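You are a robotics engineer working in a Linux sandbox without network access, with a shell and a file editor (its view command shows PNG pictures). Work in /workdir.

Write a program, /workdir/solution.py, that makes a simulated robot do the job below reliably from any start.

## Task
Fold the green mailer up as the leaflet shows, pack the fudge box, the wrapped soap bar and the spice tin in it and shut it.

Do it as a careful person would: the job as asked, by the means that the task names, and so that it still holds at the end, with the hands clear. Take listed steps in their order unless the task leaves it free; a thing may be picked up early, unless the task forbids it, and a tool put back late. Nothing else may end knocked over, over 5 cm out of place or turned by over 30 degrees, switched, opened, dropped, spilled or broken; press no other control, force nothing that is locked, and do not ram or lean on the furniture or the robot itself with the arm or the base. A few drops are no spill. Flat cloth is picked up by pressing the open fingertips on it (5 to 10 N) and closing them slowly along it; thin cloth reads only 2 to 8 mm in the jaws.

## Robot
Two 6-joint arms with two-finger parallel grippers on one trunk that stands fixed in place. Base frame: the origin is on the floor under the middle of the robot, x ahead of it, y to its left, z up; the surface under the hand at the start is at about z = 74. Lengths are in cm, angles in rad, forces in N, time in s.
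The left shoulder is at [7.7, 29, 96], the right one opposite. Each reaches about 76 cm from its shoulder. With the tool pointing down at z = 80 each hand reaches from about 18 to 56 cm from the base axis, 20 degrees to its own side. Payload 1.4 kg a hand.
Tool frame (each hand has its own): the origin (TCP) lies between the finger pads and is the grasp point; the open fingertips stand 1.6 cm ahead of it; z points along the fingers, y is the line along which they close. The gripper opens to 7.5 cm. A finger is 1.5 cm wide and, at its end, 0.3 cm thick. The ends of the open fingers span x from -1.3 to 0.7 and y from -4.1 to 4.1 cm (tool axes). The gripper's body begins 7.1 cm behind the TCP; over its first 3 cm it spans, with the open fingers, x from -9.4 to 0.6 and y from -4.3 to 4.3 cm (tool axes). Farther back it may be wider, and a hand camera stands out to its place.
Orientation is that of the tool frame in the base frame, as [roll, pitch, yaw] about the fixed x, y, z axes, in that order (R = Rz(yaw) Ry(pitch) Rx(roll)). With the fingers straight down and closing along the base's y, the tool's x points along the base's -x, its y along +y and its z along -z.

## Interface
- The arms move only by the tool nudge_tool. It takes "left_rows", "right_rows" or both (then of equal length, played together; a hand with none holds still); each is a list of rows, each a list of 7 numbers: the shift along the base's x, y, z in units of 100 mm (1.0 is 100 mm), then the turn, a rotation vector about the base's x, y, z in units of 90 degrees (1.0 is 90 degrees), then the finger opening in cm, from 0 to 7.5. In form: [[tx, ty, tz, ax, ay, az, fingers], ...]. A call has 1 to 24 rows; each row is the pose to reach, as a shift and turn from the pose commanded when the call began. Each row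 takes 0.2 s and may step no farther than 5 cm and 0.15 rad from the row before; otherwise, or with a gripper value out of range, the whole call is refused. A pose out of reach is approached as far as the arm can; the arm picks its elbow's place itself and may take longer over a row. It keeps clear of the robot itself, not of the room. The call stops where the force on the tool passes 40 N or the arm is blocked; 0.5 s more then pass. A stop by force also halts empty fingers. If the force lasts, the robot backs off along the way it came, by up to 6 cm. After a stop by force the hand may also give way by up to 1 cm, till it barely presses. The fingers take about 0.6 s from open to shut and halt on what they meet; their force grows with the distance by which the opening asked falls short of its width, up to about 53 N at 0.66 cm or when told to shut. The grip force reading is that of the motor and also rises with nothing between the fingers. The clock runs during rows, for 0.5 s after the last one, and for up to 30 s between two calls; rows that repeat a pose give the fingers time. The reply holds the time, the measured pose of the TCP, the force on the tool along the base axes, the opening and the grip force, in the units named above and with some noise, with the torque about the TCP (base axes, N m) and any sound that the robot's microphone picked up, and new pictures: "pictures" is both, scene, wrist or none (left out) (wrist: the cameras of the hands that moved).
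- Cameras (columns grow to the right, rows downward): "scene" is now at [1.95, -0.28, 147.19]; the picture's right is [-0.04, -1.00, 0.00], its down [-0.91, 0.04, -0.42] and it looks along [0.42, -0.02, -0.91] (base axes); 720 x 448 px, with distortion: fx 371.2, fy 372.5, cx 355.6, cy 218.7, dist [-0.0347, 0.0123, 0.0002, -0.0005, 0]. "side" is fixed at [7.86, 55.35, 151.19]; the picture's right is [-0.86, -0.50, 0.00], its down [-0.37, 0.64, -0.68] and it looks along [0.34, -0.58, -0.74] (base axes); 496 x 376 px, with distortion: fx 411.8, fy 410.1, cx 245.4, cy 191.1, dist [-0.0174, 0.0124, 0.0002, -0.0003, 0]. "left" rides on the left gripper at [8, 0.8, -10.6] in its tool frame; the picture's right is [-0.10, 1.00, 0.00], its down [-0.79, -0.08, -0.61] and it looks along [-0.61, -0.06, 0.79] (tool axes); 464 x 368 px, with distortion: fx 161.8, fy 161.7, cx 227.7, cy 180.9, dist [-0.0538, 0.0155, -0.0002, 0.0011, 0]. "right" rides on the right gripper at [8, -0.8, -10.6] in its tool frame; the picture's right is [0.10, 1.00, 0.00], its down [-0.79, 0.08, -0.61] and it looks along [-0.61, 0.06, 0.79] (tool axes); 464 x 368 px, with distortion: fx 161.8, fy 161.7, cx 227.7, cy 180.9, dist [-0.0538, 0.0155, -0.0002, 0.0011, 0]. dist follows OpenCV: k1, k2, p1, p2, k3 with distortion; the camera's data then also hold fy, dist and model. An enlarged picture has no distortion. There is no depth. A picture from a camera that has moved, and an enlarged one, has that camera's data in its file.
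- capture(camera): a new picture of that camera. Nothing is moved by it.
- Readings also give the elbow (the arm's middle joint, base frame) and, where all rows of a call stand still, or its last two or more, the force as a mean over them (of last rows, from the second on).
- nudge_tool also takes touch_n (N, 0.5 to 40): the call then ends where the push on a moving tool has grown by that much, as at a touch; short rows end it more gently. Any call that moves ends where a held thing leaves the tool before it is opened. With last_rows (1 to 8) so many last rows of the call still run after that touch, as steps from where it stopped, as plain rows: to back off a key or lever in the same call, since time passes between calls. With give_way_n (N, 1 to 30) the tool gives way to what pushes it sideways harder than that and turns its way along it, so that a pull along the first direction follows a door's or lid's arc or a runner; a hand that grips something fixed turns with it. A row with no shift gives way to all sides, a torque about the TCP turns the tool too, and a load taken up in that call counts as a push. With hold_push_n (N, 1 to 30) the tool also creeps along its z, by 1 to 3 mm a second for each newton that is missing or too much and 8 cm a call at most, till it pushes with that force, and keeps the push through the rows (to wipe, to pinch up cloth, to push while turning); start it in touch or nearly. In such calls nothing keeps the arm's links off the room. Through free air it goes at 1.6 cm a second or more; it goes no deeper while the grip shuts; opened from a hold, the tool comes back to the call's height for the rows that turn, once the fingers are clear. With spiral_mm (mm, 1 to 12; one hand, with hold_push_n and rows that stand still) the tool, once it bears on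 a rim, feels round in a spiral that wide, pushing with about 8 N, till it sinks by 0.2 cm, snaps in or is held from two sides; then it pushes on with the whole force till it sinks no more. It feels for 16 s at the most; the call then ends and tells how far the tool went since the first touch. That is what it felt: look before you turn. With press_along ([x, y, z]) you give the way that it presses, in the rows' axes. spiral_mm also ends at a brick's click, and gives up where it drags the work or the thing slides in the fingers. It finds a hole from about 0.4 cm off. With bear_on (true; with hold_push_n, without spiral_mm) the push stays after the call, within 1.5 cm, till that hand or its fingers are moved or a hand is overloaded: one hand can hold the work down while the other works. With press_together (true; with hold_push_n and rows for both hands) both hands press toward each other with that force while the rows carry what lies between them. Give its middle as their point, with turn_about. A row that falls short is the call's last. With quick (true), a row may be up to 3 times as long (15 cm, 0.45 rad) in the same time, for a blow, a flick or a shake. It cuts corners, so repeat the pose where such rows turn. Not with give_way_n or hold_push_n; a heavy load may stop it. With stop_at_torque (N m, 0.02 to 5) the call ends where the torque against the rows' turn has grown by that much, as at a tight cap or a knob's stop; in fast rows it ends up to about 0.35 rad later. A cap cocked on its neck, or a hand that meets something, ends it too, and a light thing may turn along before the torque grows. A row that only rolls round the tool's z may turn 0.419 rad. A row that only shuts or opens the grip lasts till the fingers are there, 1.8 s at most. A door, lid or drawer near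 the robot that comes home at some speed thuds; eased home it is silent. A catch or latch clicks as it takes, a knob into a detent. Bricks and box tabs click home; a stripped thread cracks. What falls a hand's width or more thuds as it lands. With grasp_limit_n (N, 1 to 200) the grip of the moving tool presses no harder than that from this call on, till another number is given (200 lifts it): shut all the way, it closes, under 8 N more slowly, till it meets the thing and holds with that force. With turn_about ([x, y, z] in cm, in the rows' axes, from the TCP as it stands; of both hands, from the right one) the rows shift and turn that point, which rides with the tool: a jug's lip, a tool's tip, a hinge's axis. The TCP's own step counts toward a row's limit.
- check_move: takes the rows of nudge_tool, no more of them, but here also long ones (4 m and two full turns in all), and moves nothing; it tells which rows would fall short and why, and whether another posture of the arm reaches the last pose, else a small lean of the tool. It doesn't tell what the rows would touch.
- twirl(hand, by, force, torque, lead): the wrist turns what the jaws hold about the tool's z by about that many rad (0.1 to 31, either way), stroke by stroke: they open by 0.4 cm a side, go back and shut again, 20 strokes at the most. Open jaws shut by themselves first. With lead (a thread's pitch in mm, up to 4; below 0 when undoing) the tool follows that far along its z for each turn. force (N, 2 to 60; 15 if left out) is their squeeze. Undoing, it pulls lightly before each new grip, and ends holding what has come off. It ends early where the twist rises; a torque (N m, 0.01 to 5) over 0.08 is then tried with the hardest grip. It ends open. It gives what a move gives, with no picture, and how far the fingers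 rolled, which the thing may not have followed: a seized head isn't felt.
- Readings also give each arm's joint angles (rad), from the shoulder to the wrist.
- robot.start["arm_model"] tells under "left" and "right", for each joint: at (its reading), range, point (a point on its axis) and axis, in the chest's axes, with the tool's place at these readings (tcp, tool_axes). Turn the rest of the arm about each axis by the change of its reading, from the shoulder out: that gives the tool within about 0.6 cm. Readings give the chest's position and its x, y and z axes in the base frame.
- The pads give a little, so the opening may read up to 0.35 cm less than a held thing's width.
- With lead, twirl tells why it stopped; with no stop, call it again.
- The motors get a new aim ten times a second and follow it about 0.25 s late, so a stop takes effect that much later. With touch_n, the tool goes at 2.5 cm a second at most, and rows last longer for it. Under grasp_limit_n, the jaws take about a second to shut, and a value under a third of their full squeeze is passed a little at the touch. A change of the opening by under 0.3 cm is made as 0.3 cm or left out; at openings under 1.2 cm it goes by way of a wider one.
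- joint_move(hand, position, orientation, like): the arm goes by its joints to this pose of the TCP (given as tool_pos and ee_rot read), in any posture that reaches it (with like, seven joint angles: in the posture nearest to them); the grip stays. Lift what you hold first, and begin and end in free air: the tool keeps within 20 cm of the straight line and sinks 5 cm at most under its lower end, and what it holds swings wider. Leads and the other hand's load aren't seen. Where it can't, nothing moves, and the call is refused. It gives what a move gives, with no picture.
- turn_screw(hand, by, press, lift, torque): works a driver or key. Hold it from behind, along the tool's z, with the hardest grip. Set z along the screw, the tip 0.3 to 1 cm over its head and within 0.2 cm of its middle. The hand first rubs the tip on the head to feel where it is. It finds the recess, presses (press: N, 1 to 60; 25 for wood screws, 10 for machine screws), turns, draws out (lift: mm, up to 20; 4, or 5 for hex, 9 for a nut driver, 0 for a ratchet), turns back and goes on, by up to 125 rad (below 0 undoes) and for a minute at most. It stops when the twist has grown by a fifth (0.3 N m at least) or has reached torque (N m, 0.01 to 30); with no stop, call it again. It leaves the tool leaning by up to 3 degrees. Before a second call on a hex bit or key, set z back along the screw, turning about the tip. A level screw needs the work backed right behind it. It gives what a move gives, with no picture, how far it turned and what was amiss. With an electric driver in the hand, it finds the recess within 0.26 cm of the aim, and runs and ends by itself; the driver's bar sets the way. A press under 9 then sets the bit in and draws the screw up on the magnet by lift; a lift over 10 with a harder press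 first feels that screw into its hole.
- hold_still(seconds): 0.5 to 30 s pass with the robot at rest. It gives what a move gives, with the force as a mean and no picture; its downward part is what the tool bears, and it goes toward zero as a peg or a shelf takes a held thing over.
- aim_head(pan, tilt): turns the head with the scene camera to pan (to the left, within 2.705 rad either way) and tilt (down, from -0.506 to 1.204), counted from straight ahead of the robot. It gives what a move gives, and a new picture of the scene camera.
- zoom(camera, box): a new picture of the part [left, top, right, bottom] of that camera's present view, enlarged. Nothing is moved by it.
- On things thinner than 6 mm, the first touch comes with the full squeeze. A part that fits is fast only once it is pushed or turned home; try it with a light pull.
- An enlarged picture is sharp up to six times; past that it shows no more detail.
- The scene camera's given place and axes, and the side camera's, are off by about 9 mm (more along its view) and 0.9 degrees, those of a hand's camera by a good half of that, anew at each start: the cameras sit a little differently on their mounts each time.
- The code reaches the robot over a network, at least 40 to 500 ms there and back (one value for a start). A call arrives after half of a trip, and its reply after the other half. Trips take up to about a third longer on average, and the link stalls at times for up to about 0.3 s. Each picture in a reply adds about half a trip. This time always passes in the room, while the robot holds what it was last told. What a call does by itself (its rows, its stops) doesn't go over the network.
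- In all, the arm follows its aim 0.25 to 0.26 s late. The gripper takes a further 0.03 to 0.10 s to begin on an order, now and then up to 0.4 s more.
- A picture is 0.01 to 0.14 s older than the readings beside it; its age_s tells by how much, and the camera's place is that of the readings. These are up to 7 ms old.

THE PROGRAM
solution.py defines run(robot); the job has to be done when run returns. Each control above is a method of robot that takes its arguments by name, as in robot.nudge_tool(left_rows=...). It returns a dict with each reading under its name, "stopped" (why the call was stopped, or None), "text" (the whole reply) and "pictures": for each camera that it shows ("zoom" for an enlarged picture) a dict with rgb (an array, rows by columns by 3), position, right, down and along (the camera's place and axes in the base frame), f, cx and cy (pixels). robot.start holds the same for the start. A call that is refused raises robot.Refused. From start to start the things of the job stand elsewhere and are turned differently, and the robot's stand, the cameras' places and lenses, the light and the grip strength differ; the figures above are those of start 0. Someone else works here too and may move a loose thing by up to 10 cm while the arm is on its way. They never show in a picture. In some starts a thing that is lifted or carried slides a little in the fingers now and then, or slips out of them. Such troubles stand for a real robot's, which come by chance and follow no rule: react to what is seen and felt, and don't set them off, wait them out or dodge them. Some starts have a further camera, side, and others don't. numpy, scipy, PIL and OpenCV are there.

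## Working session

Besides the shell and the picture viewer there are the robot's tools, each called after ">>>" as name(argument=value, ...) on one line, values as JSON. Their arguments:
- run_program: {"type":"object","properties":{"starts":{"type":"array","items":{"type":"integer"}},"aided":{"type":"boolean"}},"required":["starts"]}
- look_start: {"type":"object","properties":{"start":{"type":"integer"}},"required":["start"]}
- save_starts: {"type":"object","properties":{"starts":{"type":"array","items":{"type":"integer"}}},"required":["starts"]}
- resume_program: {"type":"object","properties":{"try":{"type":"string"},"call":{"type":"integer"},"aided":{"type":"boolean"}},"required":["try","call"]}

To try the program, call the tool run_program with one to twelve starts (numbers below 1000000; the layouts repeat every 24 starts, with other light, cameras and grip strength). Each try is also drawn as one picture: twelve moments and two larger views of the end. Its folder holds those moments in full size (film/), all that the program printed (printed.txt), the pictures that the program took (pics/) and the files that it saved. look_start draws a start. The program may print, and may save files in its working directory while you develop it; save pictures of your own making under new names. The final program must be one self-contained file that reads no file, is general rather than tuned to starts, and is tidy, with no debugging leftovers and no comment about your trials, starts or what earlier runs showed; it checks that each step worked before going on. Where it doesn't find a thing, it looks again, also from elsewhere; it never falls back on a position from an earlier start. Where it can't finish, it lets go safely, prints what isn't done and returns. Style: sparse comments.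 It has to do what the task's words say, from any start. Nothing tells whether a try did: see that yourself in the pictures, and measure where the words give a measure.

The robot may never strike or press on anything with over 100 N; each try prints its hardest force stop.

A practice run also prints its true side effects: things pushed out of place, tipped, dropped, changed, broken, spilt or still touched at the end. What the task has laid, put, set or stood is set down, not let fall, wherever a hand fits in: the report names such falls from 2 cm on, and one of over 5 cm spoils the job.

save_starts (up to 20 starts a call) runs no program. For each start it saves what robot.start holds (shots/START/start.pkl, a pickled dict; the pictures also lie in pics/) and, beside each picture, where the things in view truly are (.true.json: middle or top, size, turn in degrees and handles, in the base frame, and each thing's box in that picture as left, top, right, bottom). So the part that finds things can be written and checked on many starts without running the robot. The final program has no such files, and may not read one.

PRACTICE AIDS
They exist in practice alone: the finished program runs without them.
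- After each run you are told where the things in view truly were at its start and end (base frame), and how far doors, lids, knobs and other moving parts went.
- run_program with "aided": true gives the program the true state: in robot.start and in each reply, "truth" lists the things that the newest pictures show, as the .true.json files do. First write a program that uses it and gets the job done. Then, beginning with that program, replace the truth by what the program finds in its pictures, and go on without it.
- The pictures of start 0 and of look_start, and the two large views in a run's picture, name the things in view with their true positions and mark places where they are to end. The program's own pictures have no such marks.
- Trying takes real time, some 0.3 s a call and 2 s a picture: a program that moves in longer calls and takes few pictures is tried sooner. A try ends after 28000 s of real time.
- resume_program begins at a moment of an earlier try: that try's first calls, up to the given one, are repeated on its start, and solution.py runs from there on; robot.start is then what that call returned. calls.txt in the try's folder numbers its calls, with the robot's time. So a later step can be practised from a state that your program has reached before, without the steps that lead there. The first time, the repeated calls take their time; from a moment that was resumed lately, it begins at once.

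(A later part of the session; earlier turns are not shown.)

```bash
cd /workdir; ls -la . dev; cat dev/core.py
```

```text
.:
total 40
drwxr-xr-x  7 agent agent 4096 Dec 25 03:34 .
drwxr-xr-x 22 root  root  4096 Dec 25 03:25 ..
drwxr-xr-x  2 agent agent 4096 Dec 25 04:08 dev
drwxr-xr-x  2 agent agent 4096 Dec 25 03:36 pics
drwxr-xr-x 13 agent agent 4096 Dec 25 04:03 runs
drwxr-xr-x 26 agent agent 4096 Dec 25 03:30 shots
-rw-r--r--  1 agent agent 7711 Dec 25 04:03 solution.py
drwxr-xr-x  3 agent agent 4096 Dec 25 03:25 start0

dev:
total 80
drwxr-xr-x 2 agent agent  4096 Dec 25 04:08 .
drwxr-xr-x 7 agent agent  4096 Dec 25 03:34 ..
-rw-r--r-- 1 agent agent 12795 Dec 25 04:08 core.py
-rw-r--r-- 1 agent agent  2823 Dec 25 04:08 devtools.py
-rw-r--r-- 1 agent agent   770 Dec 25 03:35 exp01.py
-rw-r--r-- 1 agent agent  1114 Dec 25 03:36 exp02.py
-rw-r--r-- 1 agent agent  1790 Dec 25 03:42 exp03.py
-rw-r--r-- 1 agent agent  1085 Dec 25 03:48 exp04.py
-rw-r--r-- 1 agent agent   893 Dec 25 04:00 exp05.py
-rw-r--r-- 1 agent agent  1003 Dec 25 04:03 exp06.py
-rw-r--r-- 1 agent agent  6708 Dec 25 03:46 lib.py
-rw-r--r-- 1 agent agent   664 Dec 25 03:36 mont.py
-rw-r--r-- 1 agent agent  4623 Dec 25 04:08 plan.py
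-rw-r--r-- 1 agent agent   812 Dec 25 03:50 rect.py
-rw-r--r-- 1 agent agent   699 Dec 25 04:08 steps1.py
import re
import numpy as np
import cv2
from scipy.spatial.transform import Rotation as Rot

HANDS = ("left", "right")
SIDE = {"left": -1, "right": 1}
OTHER = {"left": "right", "right": "left"}
TABLE = 74.0
rad = np.radians


def A(*a):
    return np.array(a, float)


def unit(v):
    v = np.asarray(v, float)
    return v / np.linalg.norm(v)


def rot(axis, angle):
    return cv2.Rodrigues(unit(axis) * float(angle))[0]


def rotvec(R):
    return Rot.from_matrix(R).as_rotvec()


def turned(vec):
    return cv2.Rodrigues(np.asarray(vec, float))[0]


def frame(z, x):
    z = unit(z)
    x = np.asarray(x, float)
    x = unit(x - z * (x @ z))
    return np.stack([x, np.cross(z, x), z], 1)


DOWN = frame([0, 0, -1], [-1, 0, 0])
TIP = A(0, 0, 1.6)


class Kinematics:
    USED = [0, 1, 3, 4, 5, 6]

    def __init__(self, model, chest):
        self.at = np.array(model["at"])[self.USED]
        self.range = np.array(model["range"])[self.USED]
        self.point = np.array(model["point"])[self.USED] + chest
        self.axis = np.array([unit(model["axis"][i]) for i in self.USED])
        self.tcp = np.array(model["tcp"]) + chest
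        u, _, vt = np.linalg.svd(np.array(model["tool_axes"]).T)
        self.R = u @ vt

    def chain(self, q):
        R, t, points, axes = np.eye(3), np.zeros(3), [], []
        for p, a, d in zip(self.point, self.axis, q - self.at):
            points.append(R @ p + t)
            axes.append(R @ a)
            Ri = turned(a * d)
            t = R @ (p - Ri @ p) + t
            R = R @ Ri
        return R @ self.tcp + t, R @ self.R, np.array(points), np.array(axes)

    def pose(self, q):
        return self.chain(q)[:2]

    def solve(self, p, R, q):
        for _ in range(50):
            pq, Rq, points, axes = self.chain(q)
            e = np.r_[p - pq, 20 * rotvec(R @ Rq.T)]
            if np.linalg.norm(e) < 3e-3:
                break
            J = np.r_[np.cross(axes, pq - points).T, 20 * axes.T]
            dq = J.T @ np.linalg.solve(J @ J.T + 0.5 * np.eye(6), e)
            dq *= min(1, 0.4 / (np.abs(dq).max() + 1e-9))
            q = np.clip(q + dq, self.range[:, 0] + 0.04, self.range[:, 1] - 0.04)
        return q, np.linalg.norm(e)

    def torques(self, q, force):
        p, R, points, axes = self.chain(q)
        return np.cross(axes, p + R @ TIP - points) @ force / 100


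class Goal:
    """A pose of the TCP, a finger opening, and the force the fingertips are to exert there."""

    def __init__(self, p, R, grip=None, force=(0, 0, 0), by_joints=False):
        self.p, self.R, self.grip = np.asarray(p, float), R, grip
        self.force, self.by_joints = np.asarray(force, float), by_joints


class Arm:
    """Turns wanted poses into commands that allow for the joints' friction and softness."""
    BAND = A(0.005, 0.017, 0.014, 0.018, 0.018, 0.015)
    STIFF = A(80, 80, 80, 10, 10, 10)

    def __init__(self, hand, start):
        self.hand = hand
        self.kin = Kinematics(start["arm_model"][hand], np.array(start["chest position"]))
        self.read(start)
        self.grip = self.width
        self.rebase()

    def read(self, reply):
        h = self.hand
        self.p = np.array(reply[h + "_tool_pos"], float)
        self.R = Rot.from_euler("xyz", reply[h + "_ee_rot"]).as_matrix()
        self.q = self.kin.solve(self.p, self.R, np.array(reply[h + "_joint angles"])[Kinematics.USED])[0]
        self.width = reply[h + "_grip_width"]
        self.felt = np.array(reply[h + "_wrist_force"], float)

    def rebase(self):
        self.sent = (self.p, self.R)
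        self.want, self.lead, self.force = self.q, np.zeros(6), np.zeros(3)

    @property
    def tip(self):
        return self.p + self.R @ TIP

    def path(self, goal, q, force, speed):
        p, R = self.kin.pose(q)
        if goal.by_joints:
            q1, miss = self.kin.solve(goal.p, goal.R, q)
            probe = [self.kin.pose(q + (q1 - q) * s)[0] for s in np.linspace(0, 1, 7)]
            length = np.linalg.norm(np.diff(probe, axis=0), axis=1).sum()
            n = int(max(length / speed, np.abs(q1 - q).max() / 0.08)) + 1
            qs = [q + (q1 - q) * (i + 1) / n for i in range(n)]
        else:
            turn = rotvec(goal.R @ R.T)
            n = int(max(np.linalg.norm(goal.p - p) / speed, np.linalg.norm(turn) / 0.08,
                        np.linalg.norm(goal.force - force) / 4)) + 1
            qs, miss = [], 0
            for s in np.arange(1, n + 1) / n:
                q, e = self.kin.solve(p + (goal.p - p) * s, turned(turn * s) @ R, q)
                qs.append(q)
                miss = max(miss, e)
        if miss > 0.5: print("  IK miss", self.hand, round(miss, 2), goal.p, qs[-1])  # DEV
        return np.array([np.r_[q, force + (goal.force - force) * (i + 1) / len(qs)] for i, q in enumerate(qs)])

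    def command(self, q, force, grip):
        self.lead = np.clip(self.lead + (q - self.want) * 4, -np.maximum(self.BAND, -self.lead),
                            np.maximum(self.BAND, self.lead))
        self.want, self.force, self.grip = q, force, grip
        aim = q + self.lead + self.kin.torques(q, force) / self.STIFF
        return self.kin.pose(np.clip(aim, self.kin.range[:, 0] + 0.01, self.kin.range[:, 1] - 0.01)) + (grip,)

    def correct(self):
        error = self.want - self.q
        held = self.kin.solve(*self.sent, self.q)[0] - self.q
        way = np.sign(error)
        self.lead = np.where(np.abs(error) > 0.002, way * np.clip(held * way, 0.85 * self.BAND, 0.05), held - error)
        return self.command(self.want, self.force, self.grip)


class Body:
    def __init__(self, robot):
        self.robot = robot
        self.reply = robot.start
        self.arm = {h: Arm(h, robot.start) for h in HANDS}

    def take(self, reply):
        self.reply = reply
        for arm in self.arm.values():
            arm.read(reply)
        return reply

    def move(self, speed=2.5, rest=0, **ways):
        """Runs each hand through its goals; the hands reach their n-th goals together."""
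        options = {k: ways.pop(k) for k in list(ways) if k not in HANDS}
        rows = {h: [] for h in ways}
        for i in range(max(map(len, ways.values()))):
            goals = {h: w[min(i, len(w) - 1)] for h, w in ways.items()}
            parts = {}
            for h, goal in goals.items():
                arm = self.arm[h]
                parts[h] = np.vstack([np.r_[arm.want, arm.force], arm.path(goal, arm.want, arm.force, speed)])
            n = max(len(part) for part in parts.values()) - 1
            for h, part in parts.items():
                arm = self.arm[h]
                grip = arm.grip if goals[h].grip is None else goals[h].grip
                for s in np.arange(1, n + 1) / n * (len(part) - 1):
                    k = min(int(s), len(part) - 2)
                    state = part[k] + (part[k + 1] - part[k]) * (s - k)
                    rows[h].append(arm.command(state[:6], state[6:], grip))
        return self.send({h: r + r[-1:] * rest for h, r in rows.items()}, **options)

    def settle(self, *hands, within=0.15, tries=2):
        for _ in range(tries):
            off = [h for h in hands if self.lag(h) > within]
            if not off:
                break
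            self.send({h: [self.arm[h].correct()] * 2 for h in off})

    def lag(self, hand):
        arm = self.arm[hand]
        p, R = arm.kin.pose(arm.want)
        return np.linalg.norm(p + R @ TIP - arm.tip)

    def fingers(self, rest=3, **grips):
        options = {k: grips.pop(k) for k in list(grips) if k not in HANDS}
        for h, grip in grips.items():
            self.arm[h].grip = grip
        return self.send({h: [self.arm[h].sent + (grip,)] * rest for h, grip in grips.items()}, **options)

    def send(self, rows, pictures=None, **options):
        rows = self.split(rows)
        count = len(next(iter(rows.values())))
        for first in range(0, count, 24):
            args = dict(options)
            for h, seq in rows.items():
                p0, R0 = self.arm[h].sent
                args[h + "_rows"] = [[*map(float, (p - p0) / 10), *map(float, rotvec(R @ R0.T) / (np.pi / 2)), float(g)]
                                     for p, R, g in seq[first:first + 24]]
                self.arm[h].sent = seq[first:first + 24][-1][:2]
            if pictures and first + 24 >= count:
                args["pictures"] = pictures
            reply = self.take(self.robot.nudge_tool(**args))
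            short = [h for h in rows if h + " hand out of reach" in reply["text"]]
            if reply["stopped"] or short:
                for h in (rows if reply["stopped"] else short):
                    self.arm[h].rebase()
                return False
        return True

    def split(self, rows):
        out = {h: [] for h in rows}
        last = {h: self.arm[h].sent for h in rows}
        for step in zip(*rows.values()):
            step = dict(zip(rows, step))
            turn = {h: rotvec(step[h][1] @ last[h][1].T) for h in rows}
            n = 1 + int(max(max(np.linalg.norm(step[h][0] - last[h][0]) / 4.8, np.linalg.norm(turn[h]) / 0.145) for h in rows))
            for h, (p, R, grip) in step.items():
                p0, R0 = last[h]
                out[h] += [(p0 + (p - p0) * s, turned(turn[h] * s) @ R0, grip) for s in np.arange(1, n + 1) / n]
                last[h] = (p, R)
        return out


# The mailer: u runs along it to the right, v toward the lid, z up. Each panel has its parent,
# a point and the axis of its crease, and its outline on the flat blank.
CARD = 0.3


def blank_panels():
    notch = [(1.05 * np.cos(a), -11.88 + 1.05 * np.sin(a)) for a in np.linspace(np.pi, 0, 5)]
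    corner = [(8.3, 22.8), (8.3, 26.3), (7.8, 27.55), (6.5, 28.1)]
    panels = {
        "base": (None, None, None, [(-9.8, -5.65), (9.8, -5.65), (9.8, 5.65), (-9.8, 5.65)]),
        "front": ("base", (0, -5.65), (-1, 0), [(-9.55, -11.88)] + notch + [(9.55, -11.88), (9.55, -5.65), (-9.55, -5.65)]),
        "back": ("base", (0, 5.65), (1, 0), [(-9.55, 5.65), (9.55, 5.65), (9.55, 11.75), (-9.55, 11.75)]),
        "lid": ("back", (0, 11.75), (1, 0), [(-8.75, 11.75), (8.75, 11.75), (8.75, 22.8), (-8.75, 22.8)]),
        "flap": ("lid", (0, 22.8), (1, 0), corner + [(-u, v) for u, v in corner[::-1]]),
    }
    ear = [(9.5, 6.1), (14.3, 6.1), (14.7, 6.5), (14.7, 10.1), (12.25, 11.5), (9.5, 11.65)]
    sides = {
        "outer": ("base", 9.8, [(9.8, -5.8), (15.93, -5.8), (15.93, 5.8), (9.8, 5.8)]),
        "top": ("outer", 15.93, [(15.93, -5.4), (16.57, -5.4), (16.57, 5.4), (15.93, 5.4)]),
        "inner": ("top", 16.57, [(16.57, -5.4), (22.55, -5.1), (22.55, 5.1), (16.57, 5.4)]),
        "front ear": ("front", 9.5, [(u, -v) for u, v in ear[::-1]]),
        "back ear": ("back", 9.5, ear),
        "wing": ("lid", 8.73, [(8.73, 11.95), (9.9, 12.2), (11.1, 12.9), (12.5, 14.5), (13.95, 16.8), (13.95, 20.4), (8.73, 22.2)]),
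    }
    for h, s in SIDE.items():
        for name, (parent, u, outline) in sides.items():
            parent = parent if parent in ("base", "front", "back", "lid") else h + " " + parent
            panels[h + " " + name] = (parent, (s * u, 0), (0, -s), [(s * a, b) for a, b in outline[::s]])
    return panels


PANELS = blank_panels()
CREASES = [name for name in PANELS if name != "base"]


class Mailer:
    """Where the mailer lies, and how far each crease is folded (degrees)."""

    def __init__(self, origin, R, folds=None):
        self.origin, self.R = np.asarray(origin, float), R
        self.fold = dict.fromkeys(CREASES, 0.0) | dict(folds or {})

    @staticmethod
    def at(x, y, turn=0.0, folds=None):
        return Mailer(A(x, y, TABLE), rot([0, 0, 1], turn - np.pi / 2), folds)

    @property
    def turn(self):
        return np.arctan2(self.R[1, 1], self.R[0, 1])

    def but(self, folds):
        return Mailer(self.origin, self.R, self.fold | folds)

    def point(self, u, v, z=0.0):
        return self.origin + self.R @ A(u, v, z)

    def placed(self):
        out = {}
        for name, (parent, pivot, axis, _) in PANELS.items():
            if parent is None:
                out[name] = (self.R, self.origin + self.R[:, 2] * CARD / 2)
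                continue
            R, t = out[parent]
            Rc, p = turned(A(*axis, 0) * rad(self.fold[name])), A(*pivot, 0)
            out[name] = (R @ Rc, R @ (p - Rc @ p) + t)
        return out

    def goal(self, hand, tip, z, x, grip=None, force=(0, 0, 0), at=TIP, by_joints=False):
        """A goal given for the right hand in the mailer's axes; the left hand gets its mirror image."""
        mirror = A(SIDE[hand], 1, 1)
        R = self.R @ frame(mirror * z, mirror * x)
        at = at * A(1, SIDE[hand], 1)
        return Goal(self.point(*(mirror * tip)) - R @ at, R, grip, self.R @ (mirror * force), by_joints)
```

```bash
cd /workdir; cat dev/devtools.py; echo -------; cat dev/steps1.py; echo -------; cat dev/plan.py; echo ------; cat dev/mont.py; echo -----; cat dev/rect.py
```

```text
import json, pickle, os
np.set_printoptions(precision=2, suppress=True, linewidth=200)
TRUE = {"front wall": "front", "back wall": "back", "lid": "lid"}
for _h in HANDS:
    TRUE.update({f"{_h} outer wall": f"{_h} outer", f"{_h} wall top": f"{_h} top", f"{_h} inner wall": f"{_h} inner",
                 f"{_h} front ear": f"{_h} front ear", f"{_h} back ear": f"{_h} back ear", f"{_h} lid wing": f"{_h} wing"})
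def short(n): return "".join(w[0] for w in n.split()).upper() if " " in n else n
class Spy:
    """Wraps the robot in development: logs odd reply lines and collects the truth."""
    def __init__(s, robot):
        s.robot = robot; s.start = robot.start; s.Refused = robot.Refused; s.things = {}; s.n = 0; s.t = 0; s.cam = {}; s.fresh = set(); s.log = []
        s.note(robot.start, "start")
    def note(s, r, name):
        s.t = r.get("t", s.t); s.cam.update(r.get("pictures") or {})
        for l in r["text"].split("\n"):
            if not re.match(r"(t:|stops so far|left_|right_|chest|head pan|(left|right) joints allow|[0-9.]+ times|$)", l) and name != "check_move": print(f"  >>[{s.n}]", l[:230])
        s.fresh = set()
        for t in r.get("truth") or []:
            n = t["name"].replace("green mailer ", ""); n = TRUE.get(n, "flap" if "flap" in n else n)
            s.things[n] = t; s.fresh.add(n)
    def __getattr__(s, name):
        f = getattr(s.robot, name)
        def call(*a, **k):
            r = f(*a, **k); s.n += 1; s.note(r, name); return r
        return call
    def mailer(s):
        t = s.things["green mailer"]; a = rad(t["yaw"] + 90); a = (a + np.pi / 2) % np.pi - np.pi / 2
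        return Mailer.at(t["centre"][0], t["centre"][1], a, {n: v["now"] for n, v in s.things.items() if "now" in v})
    def state(s, tag=""):
        t = s.things["green mailer"]
        print(f"[{s.n}] {tag} box {t['centre']} {t['yaw']:.0f} tilt {t['tilt']} | " + " ".join(f"{short(n)}={s.things[n]['now']:.0f}" + ("" if n in s.fresh else "?") for n in CREASES if n in s.things))
    def look(s, P, half, cam="scene"):
        c = s.cam[cam]; d = np.asarray(P) - c["position"]; z = d @ c["along"]
        x = c["cx"] + c["f"] * (d @ c["right"]) / z; y = c["cy"] + c["f"] * (d @ c["down"]) / z
        H, W = c["rgb"].shape[:2]; w = min(W / 2, c["f"] * half / z); hh = w * H / W
        x = np.clip(x, w, W - w); y = np.clip(y, hh, H - hh)
        return s.zoom(camera=cam, box=[int(x - w), int(y - hh), int(x + w), int(y + hh)])
def tips(b, m, hands=HANDS):
    return " ".join(f"{h[0]} {m.R.T @ (b.arm[h].tip - m.origin)} F{m.R.T @ b.arm[h].felt} g{b.arm[h].width:.1f}" for h in hands)
def checkpoint(b, name, extra=None):
    s = b.robot
    pickle.dump(dict(n=s.n, arm=b.arm, things=s.things, cam=s.cam, extra=extra), open(f"ck_{name}.pkl", "wb"))
    print(f"CHECKPOINT {name} call {s.n}")
-------

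def tilted(deg):
    return A(-np.sin(rad(deg)), 0, -np.cos(rad(deg)))
FRONT = A(0, -1, 0)
def pad(m, h, u, z, tilt, push=0, press=0, by_joints=False):
    return m.goal(h, A(u, 0, z), tilted(tilt), FRONT, 3, A(-push, 0, -press), at=A(0, -1.5, 1.6), by_joints=by_joints)
def wall_grip(m, h, depth, grip, slope=45, beta=10):
    w = A(np.cos(rad(slope)), 0, np.sin(rad(slope)))
    return m.goal(h, A(16.5, 0, 0.3) + w * (6 - depth), -w * np.cos(rad(beta)) + A(0, 1, 0) * np.sin(rad(beta)), FRONT, grip)
def pitched(m, deg, lift):
    pivot = A(0, 5.65 if deg > 0 else -5.65, 0); R = rot([1, 0, 0], -rad(deg))
    return Mailer(m.origin + m.R @ (pivot - R @ pivot + A(0, 0, lift)), m.R @ R, m.fold)
-------
import pickle, sys
exec(open('/workdir/dev/core.py').read())
np.set_printoptions(precision=2, suppress=True, linewidth=200)
S0 = pickle.load(open('/workdir/shots/0/start.pkl', 'rb'))
KIN = {h: Kinematics(S0["arm_model"][h], np.array(S0["chest position"])) for h in HANDS}
PROF = np.array([(1.6, -0.7, 0.3), (0.7, -1.35, 0.42), (-1.2, -2.9, 0.75), (-3.5, -5.0, 1.4), (-5, -6.8, 2.1), (-6.5, -9.4, 2.7)])
def cloud(g, hand):
    """points, radii, distance behind the tip"""
    P = []
    for z in np.r_[1.6, 1.1, np.arange(0.5, -6.6, -0.7)]:
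        x0 = np.interp(-z, -PROF[:, 0], PROF[:, 1]); t = np.interp(-z, -PROF[:, 0], PROF[:, 2])
        for x in np.linspace(x0, 0.6, int((0.6 - x0) / 0.9) + 2):
            for s in (-1, 1):
                P += [(x, s * (g / 2 + t), z, 0)] + ([(x, s * g / 2, z, 0)] if g > 0.5 or x in (x0, 0.6) else [])
    w = max(5, g / 2 + 2.7)
    for x in np.linspace(-9.6, 0.8, 9):
        for y in np.linspace(-w, w, 8):
            for z in (-7.1, -8.5, -10): P.append((x, y, z, 0))
    for z in np.arange(-11, -18, -2.): P.append((-4.4, 0, z, 3.2))
    for x in np.arange(-1, 8, 1.): P.append((x, 0, -12.8, 0.7))
    P.append((8.7, -0.8 * SIDE[hand], -11.7, 2.2))
    return np.array(P)
_C = {}
def hand_cloud(hand, p, R, g, q=None):
    c = _C.get((g, hand))
    if c is None: c = _C[(g, hand)] = cloud(g, hand)
    P = c[:, :3] @ R.T + p; r = c[:, 3]; back = 1.6 - c[:, 2]
    if q is not None:
        pts = KIN[hand].chain(q)[2]
        ex = [(pts[5] + R[:, 2] * -3.6, 4.2), (pts[3] + (pts[5] - pts[3]) * 0.35, 4.5), (pts[3], 4.5)] + [(pts[2] + (pts[3] - pts[2]) * s, 4) for s in (0, .2, .4, .6, .8)]
        P = np.vstack([P, [e[0] for e in ex]]); r = np.r_[r, [e[1] for e in ex]]; back = np.r_[back, [25] * len(ex)]
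    return P, r, back
def panel_dist(P, name, placed):
    """distance to the card, and signed height over its plane"""
    R, t = placed[name]; L = (P - t) @ R; poly = np.array([p for p in PANELS[name][3] if not (name == "front" and abs(p[0]) < 2)])
    e = np.roll(poly, -1, 0) - poly; d = L[:, None, :2] - poly
    s = np.clip((d * e).sum(2) / (e * e).sum(1), 0, 1); dd = np.linalg.norm(d - s[..., None] * e, axis=2).min(1)
    inside = (e[:, 0] * d[..., 1] - e[:, 1] * d[..., 0] >= 0).all(1)
    return np.hypot(np.where(inside, 0, dd), L[:, 2]) - 0.15, L[:, 2], inside
def margin(hand, q):
    K = KIN[hand]; m = np.minimum(q - K.range[:, 0], K.range[:, 1] - q); m[2] = min(m[2], q[2] - 0.45)
    return m
def report(m, goals, tag="", skip=(), q0={}, minback=2.0):
    placed = m.placed(); out = tag; C = {}
    for h, g in goals.items():
        q, e = KIN[h].solve(g.p, g.R, q0.get(h, KIN[h].at))
        if e > 0.05: q, e = KIN[h].solve(g.p, g.R, KIN[h].at)
        q0[h] = q
        P, r, back = C[h] = hand_cloud(h, g.p, g.R, g.grip or 0, q)
        sel = back > minback; mm = margin(h, q)
        d = sorted(((panel_dist(P[sel], n, placed)[0] - r[sel]).min(), n) for n in PANELS if n not in skip)
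        low = back > 6; keep = (back > 6) & (P[:, 2] - r < 93) & (np.arange(len(P)) < len(P) - 5)
        out += f" | {h[0]} ik{e:.1f} j{mm.argmin()}:{mm.min():.2f} tab{(P[low, 2] - r[low]).min() - 74:.1f} x{(P[keep, 0] - r[keep]).min() if keep.any() else 99:.0f}..{(P[:, 0] + r).max():.0f} " + ",".join(f"{n}:{v:.1f}" for v, n in d[:2])
    if len(C) == 2:
        (P, r, _), (Q, s, _) = C.values()
        out += f" | hands {(np.linalg.norm(P[:, None] - Q, axis=2) - r[:, None] - s).min():.1f}"
    print(out)
def draw(m, goals, eye=(1, 0.0, -1), size=420, scale=7.5):
    F = frame(eye, [0, -1, 0] if abs(unit(eye)[1]) < 0.9 else [1, 0, 0]); F = np.stack([F[:, 0], np.cross(F[:, 2], F[:, 0]), F[:, 2]], 1)
    if F[2, 1] > 0: F = F * A(-1, -1, 1)
    c = m.point(0, 2, 7); im = np.full((size, size, 3), 235, np.uint8); items = []
    pr = lambda P: (P - c) @ F
    for n, (R, t) in m.placed().items():
        Q = pr(np.c_[PANELS[n][3], np.zeros(len(PANELS[n][3]))] @ R.T + t); items.append((Q[:, 2].mean(), 'p', Q, abs(R[:, 2] @ unit([.3, .5, 1]))))
    for h, g in goals.items():
        P, r, _ = hand_cloud(h, g.p, g.R, g.grip or 0, KIN[h].solve(g.p, g.R, KIN[h].at)[0])
        items += [(q[2], 's', q, (rr, h)) for q, rr in zip(pr(P), r)]
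    for _, k, Q, a in sorted(items, key=lambda i: -i[0]):
        if k == 'p':
            pp = (Q[:, :2] * scale + size / 2).astype(np.int32); cv2.fillPoly(im, [pp], (60, int(110 + 100 * a), 60)); cv2.polylines(im, [pp], True, (0, 0, 0))
        else: cv2.circle(im, tuple((Q[:2] * scale + size / 2).astype(int)), max(1, int(a[0] * scale)), (200, 60, 0) if a[1] == 'left' else (0, 60, 200), 1)
    return im
------
import sys
from PIL import Image, ImageDraw
# usage: mont.py out cols width gain files...
out, cols, W, gain = sys.argv[1], int(sys.argv[2]), int(sys.argv[3]), float(sys.argv[4])
fs = sys.argv[5:]
ims = [Image.open(f).convert('RGB') for f in fs]
ims = [m.resize((W, int(m.size[1] * W / m.size[0])), Image.LANCZOS) for m in ims]
H = max(m.size[1] for m in ims)
o = Image.new('RGB', (cols * W, H * ((len(ims) + cols - 1) // cols)))
for i, m in enumerate(ims):
    m = m.point(lambda v: int(255 * (v / 255) ** (1 / gain)))
    ImageDraw.Draw(m).text((3, 3), fs[i].split('/')[-1][:-4], fill=(255, 255, 0))
    o.paste(m, ((i % cols) * W, (i // cols) * H))
o.save(out)
-----
import numpy as np, cv2, json
def loadcam(fn):
    c=json.load(open(fn[:-4]+'.json'))
    for k in ('position','right','down','along'): c[k]=np.array(c[k],float)
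    c['rgb']=cv2.imread(fn)[:,:,::-1].copy(); return c
def proj(c,P):
    d=P-c['position']; z=d@c['along']; x=d@c['right']/z; y=d@c['down']/z
    if c.get('dist') is not None:
        k1,k2,p1,p2,k3=c['dist']; r=x*x+y*y; s=1+k1*r+k2*r*r+k3*r**3
        x,y=x*s+2*p1*x*y+p2*(r+2*x*x), y*s+p1*(r+2*y*y)+2*p2*x*y
    return np.stack([c['cx']+c['f']*x,c['cy']+c.get('fy',c['f'])*y],-1)
def rect(c,O,eu,ev,ur,vr,s):
    u=np.arange(ur[0],ur[1],1/s); v=np.arange(vr[1],vr[0],-1/s)
    P=np.array(O)+u[None,:,None]*np.array(eu)+v[:,None,None]*np.array(ev)
    m=proj(c,P).astype(np.float32)
    return cv2.remap(c['rgb'],m[...,0],m[...,1],cv2.INTER_CUBIC)
```

View /workdir/start0/pics/000_scene.png

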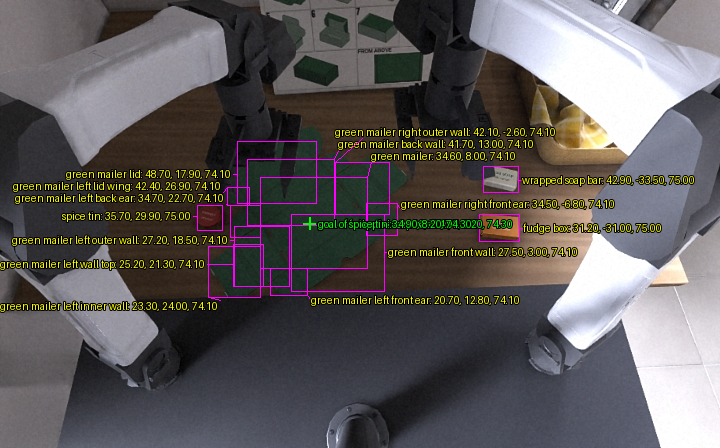

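```bash
cd /workdir; ls pics runs runs/*; cat dev/exp04.py; cat shots/7/pics/*scene.true.json | head -c 3500
```

```text
pics:
all.png
leaf.png
m.png

runs:
003_start0
004_start2
005_start2
006_start2
007_start11
008_start11
009_start22
010_start22
011_start11
012_start5
012_start9

runs/003_start0:
calls.txt
film
film.png
pics
printed.txt
solution.py

runs/004_start2:
calls.txt
film
film.png
pics
printed.txt
solution.py

runs/005_start2:
calls.txt
film
film.png
pics
printed.txt
solution.py

runs/006_start2:
calls.txt
film
film.png
pics
printed.txt
solution.py

runs/007_start11:
calls.txt
film
film.png
pics
printed.txt
solution.py

runs/008_start11:
calls.txt
film
film.png
pics
printed.txt
solution.py

runs/009_start22:
calls.txt
film
film.png
pics
printed.txt
solution.py

runs/010_start22:
calls.txt
film
film.png
pics
printed.txt
solution.py

runs/011_start11:
calls.txt
film
film.png
pics
printed.txt
solution.py

runs/012_start5:
arm.pkl
calls.txt
film
film.png
pics
printed.txt
solution.py

runs/012_start9:
arm.pkl
calls.txt
film
film.png
pics
printed.txt
solution.py
def run(robot):
    b = setup(robot)
    O, B = b.box(); W = lambda u, v, z: O + B @ A(u, v, z); D = lambda *a: B @ A(*a)
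    S = {"left": -1, "right": 1}
    def RR(h, t): return frame(D(-S[h] * np.sin(rad(t)), 0, -np.cos(rad(t))), D(0, -1, 0))
    off = {h: A(0, 3.75 * np.sign(RR(h, 0)[:, 1] @ D(S[h], 0, 0)), 1.6) for h in S}
    def P(h, u, z, t=12): return (tcp(W(S[h] * u, 0, z), RR(h, t), off[h]), RR(h, t), 7.5)
    def tipb(h):
        p, Rm = b.pose(h); return B.T @ (p + Rm @ off[h] - O)
    b.go(**{h: b.jway(h, *P(h, 24, 5)) for h in S}, pictures="both")
    b.go(**{h: [P(h, 24, -0.7)] * 2 for h in S}, step=1)
    for u, z, t in ((22, -0.7, 12), (19.5, -0.7, 14), (16, -0.7, 18), (16, 0.5, 18), (16, 1.2, 20), (16, 2, 22), (16, 3, 25), (16, 4, 25), (16, 6, 25), (24, 7, 25)):
        b.go(**{h: [P(h, u, z, t)] * 2 for h in S}, step=0.7)
        print(u, z, tipb("left"), tipb("right"), b.force("left"), b.force("right"), b.angles())
        if z in (2, 6): b.zoom_at(W(0, 0, 2), 32)
    b.go(**{h: [P(h, 26, 9)] * 2 for h in S}, pictures="both")
    print(b.angles())
{"time_s": 0.0, "things": [{"name": "green mailer", "centre": [36.7, -3.3, 74.1], "size": [19.6, 11.3, 0.3], "yaw": -53.0, "tilt": 0, "foot_top_z": [74.0, 74.3], "box": [318, 176, 427, 270]}, {"name": "fudge box", "centre": [35.0, -34.4, 75.0], "size": [7.5, 4.5, 2.0], "yaw": -104.0, "tilt": 0, "foot_top_z": [74.0, 76.0], "box": [504, 209, 546, 241]}, {"name": "green mailer inside", "top": [37.0, -3.1, 74.3], "size": [15.2, 8.6], "yaw": -53.0}, {"name": "wrapped soap bar", "centre": [49.4, -33.0, 75.0], "size": [7.0, 4.5, 2.0], "yaw": -94.0, "tilt": 0, "foot_top_z": [74.0, 76.0], "box": [491, 154, 525, 177]}, {"name": "spice tin", "centre": [44.8, 30.7, 75.0], "size": [5.0, 5.0, 2.0], "yaw": -104.0, "tilt": 0, "foot_top_z": [74.0, 76.0], "box": [200, 173, 226, 198]}, {"name": "green mailer right front ear", "centre": [37.0, -18.1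, 74.1], "handles": [[38.4, -19.4, 74.1]], "moves": "turns", "axis": [-0.8, -0.6, 0.0], "pivot": [35.3, -16.2, 74.1], "now": -0.0, "shut_open": [90.0, 0.0], "box": [427, 203, 459, 236]}, {"name": "green mailer front wall", "centre": [29.7, -8.5, 74.1], "moves": "turns", "axis": [-0.6, 0.8, 0.0], "pivot": [32.1, -6.7, 74.1], "now": 0.0, "shut_open": [90.0, 0.0], "box": [352, 215, 445, 293]}, {"name": "green mailer right outer wall", "centre": [44.4, -13.7, 74.1], "moves": "turns", "axis": [-0.8, -0.6, 0.0], "pivot": [42.5, -11.2, 74.1], "now": -0.0, "shut_open": [90.0, 0.0], "box": [393, 162, 449, 214]}, {"name": "green mailer right wall top", "centre": [46.4, -16.4, 74.1], "moves": "turns", "axis": [-0.8, -0.6, 0.0], "pivot": [46.2, -16.1, 74.1], "now": 0.0, "shut_open": [90.0, 0.0], "box": [415, 162, 450, 198]}, {"name": "green mailer left outer wall", "centre": [28.9, 7.0, 74.1], "moves": "turns", "axis": [0.8, 0.6, 0.0], "pivot": [30.8, 4.5, 74.1], "now": -0.0, "shut_open": [90.0, 0.0], "box": [292, 226, 351, 288]}, {"name": "green mailer left wall top", "centre": [26.9, 9.7, 74.1], "moves": "turns", "axis": [0.8, 0.6, 0.0], "pivot": [27.1, 9.4, 74.1], "now": 0.0, "shut_open": [90.0, 0.0], "box": [291, 245, 323, 288]}, {"name": "green mailer right inner wall", "centre": [48.4, -19.1, 74.1], "handles": [[49.7, -20.8, 74.1]], "moves": "turns", "axis": [-0.8, -0.6, 0.0], "pivot": [46.6, -16.6, 74.1], "now": 0.0, "shut_open": [90.0, 0.0], "box": [417, 149, 469, 196]}, {"name": "green mailer left front ear", "centre": [22.6, 1.2, 74.1], "handles": [[21.8, 2.9, 74.1]], "moves": "turns", "axis": [0.8, 0.6, 0.0], "pivot": [23.9, -1.0, 74.1], "now": -0.0, "shut_open": [90.0, 0.0], "box": [333, 270, 370, 302]}, {"name": "green mailer left inner wall", "centre": [24.9, 12.4, 74.1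], "handles": [[23.6, 14.2, 74.1]], "moves": "turns", "axis": [0.8, 0.6, 0.0], "pivot": [26.7, 10.0, 74.1], "now": 0.0, "shut_open": [90.0, 0.0], "box": [266, 247, 322, 306]}, {"name": "green mailer left back ear", "centre": [36.3, 11.4, 74.1], "handles": [[34.9, 12.7, 74.1]], "moves": "turns", "axis": [0.8, 0.6, 0.0], "pivot": [38.0, 9.5, 74.1], "now": 0.0, "shut_open": [90.0, 0.0], "box": [291, 205, 318, 238]}, {"name": "green mailer back wall", "centre": [43.6, 1.9, 74.1], "moves": "turns", "axis": [0.6, -0.8, 0.0], "pivot": [41.2, 0.0, 74.1], "now": -0.0, "shut_open": [90.0, 0.0], "box": [302, 159, 391, 225]}]}
```

>>> look_start(start=7)

```text
t: 0.0
left_tool_pos: [26.35, 6.06, 100.98]
left_ee_rot: [-3.129, -0.004, 3.129]
left_wrist_force: [-0.5, 0.2, 0.2]
left_moment: [-0.01, -0.03, -0.01]
left_grip_width: 7.5
left_gripper_force: 0.1
left_joint angles: [0.764, 0.283, 0.0, 1.384, 1.47, 1.559, 0.752]
left_elbow: [12.7, 23.5, 121.41]
right_tool_pos: [31.65, -23.44, 95.08]
right_ee_rot: [3.133, -0.003, -3.138]
right_wrist_force: [-0.1, 0.4, -0.6]
right_moment: [-0.02, 0.02, 0.01]
right_grip_width: 7.5
right_gripper_force: 0.0
right_joint angles: [0.211, 0.143, 0.0, 1.789, 1.211, 1.562, 0.206]
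right_elbow: [11.61, -28.81, 122.11]
chest position: [0.01, 0.01, 96.02]
chest axes: [[1.0, 0.0, 0.0], [0.0, 1.0, 0.0], [0.0, 0.0, 1.0]]
head pan, tilt: [-0.005, 1.119]
pictures: runs/013_start7/pics/000_scene.png, runs/013_start7/pics/000_right.png, runs/013_start7/pics/000_left.png, runs/013_start7/pics/000_side.png
```

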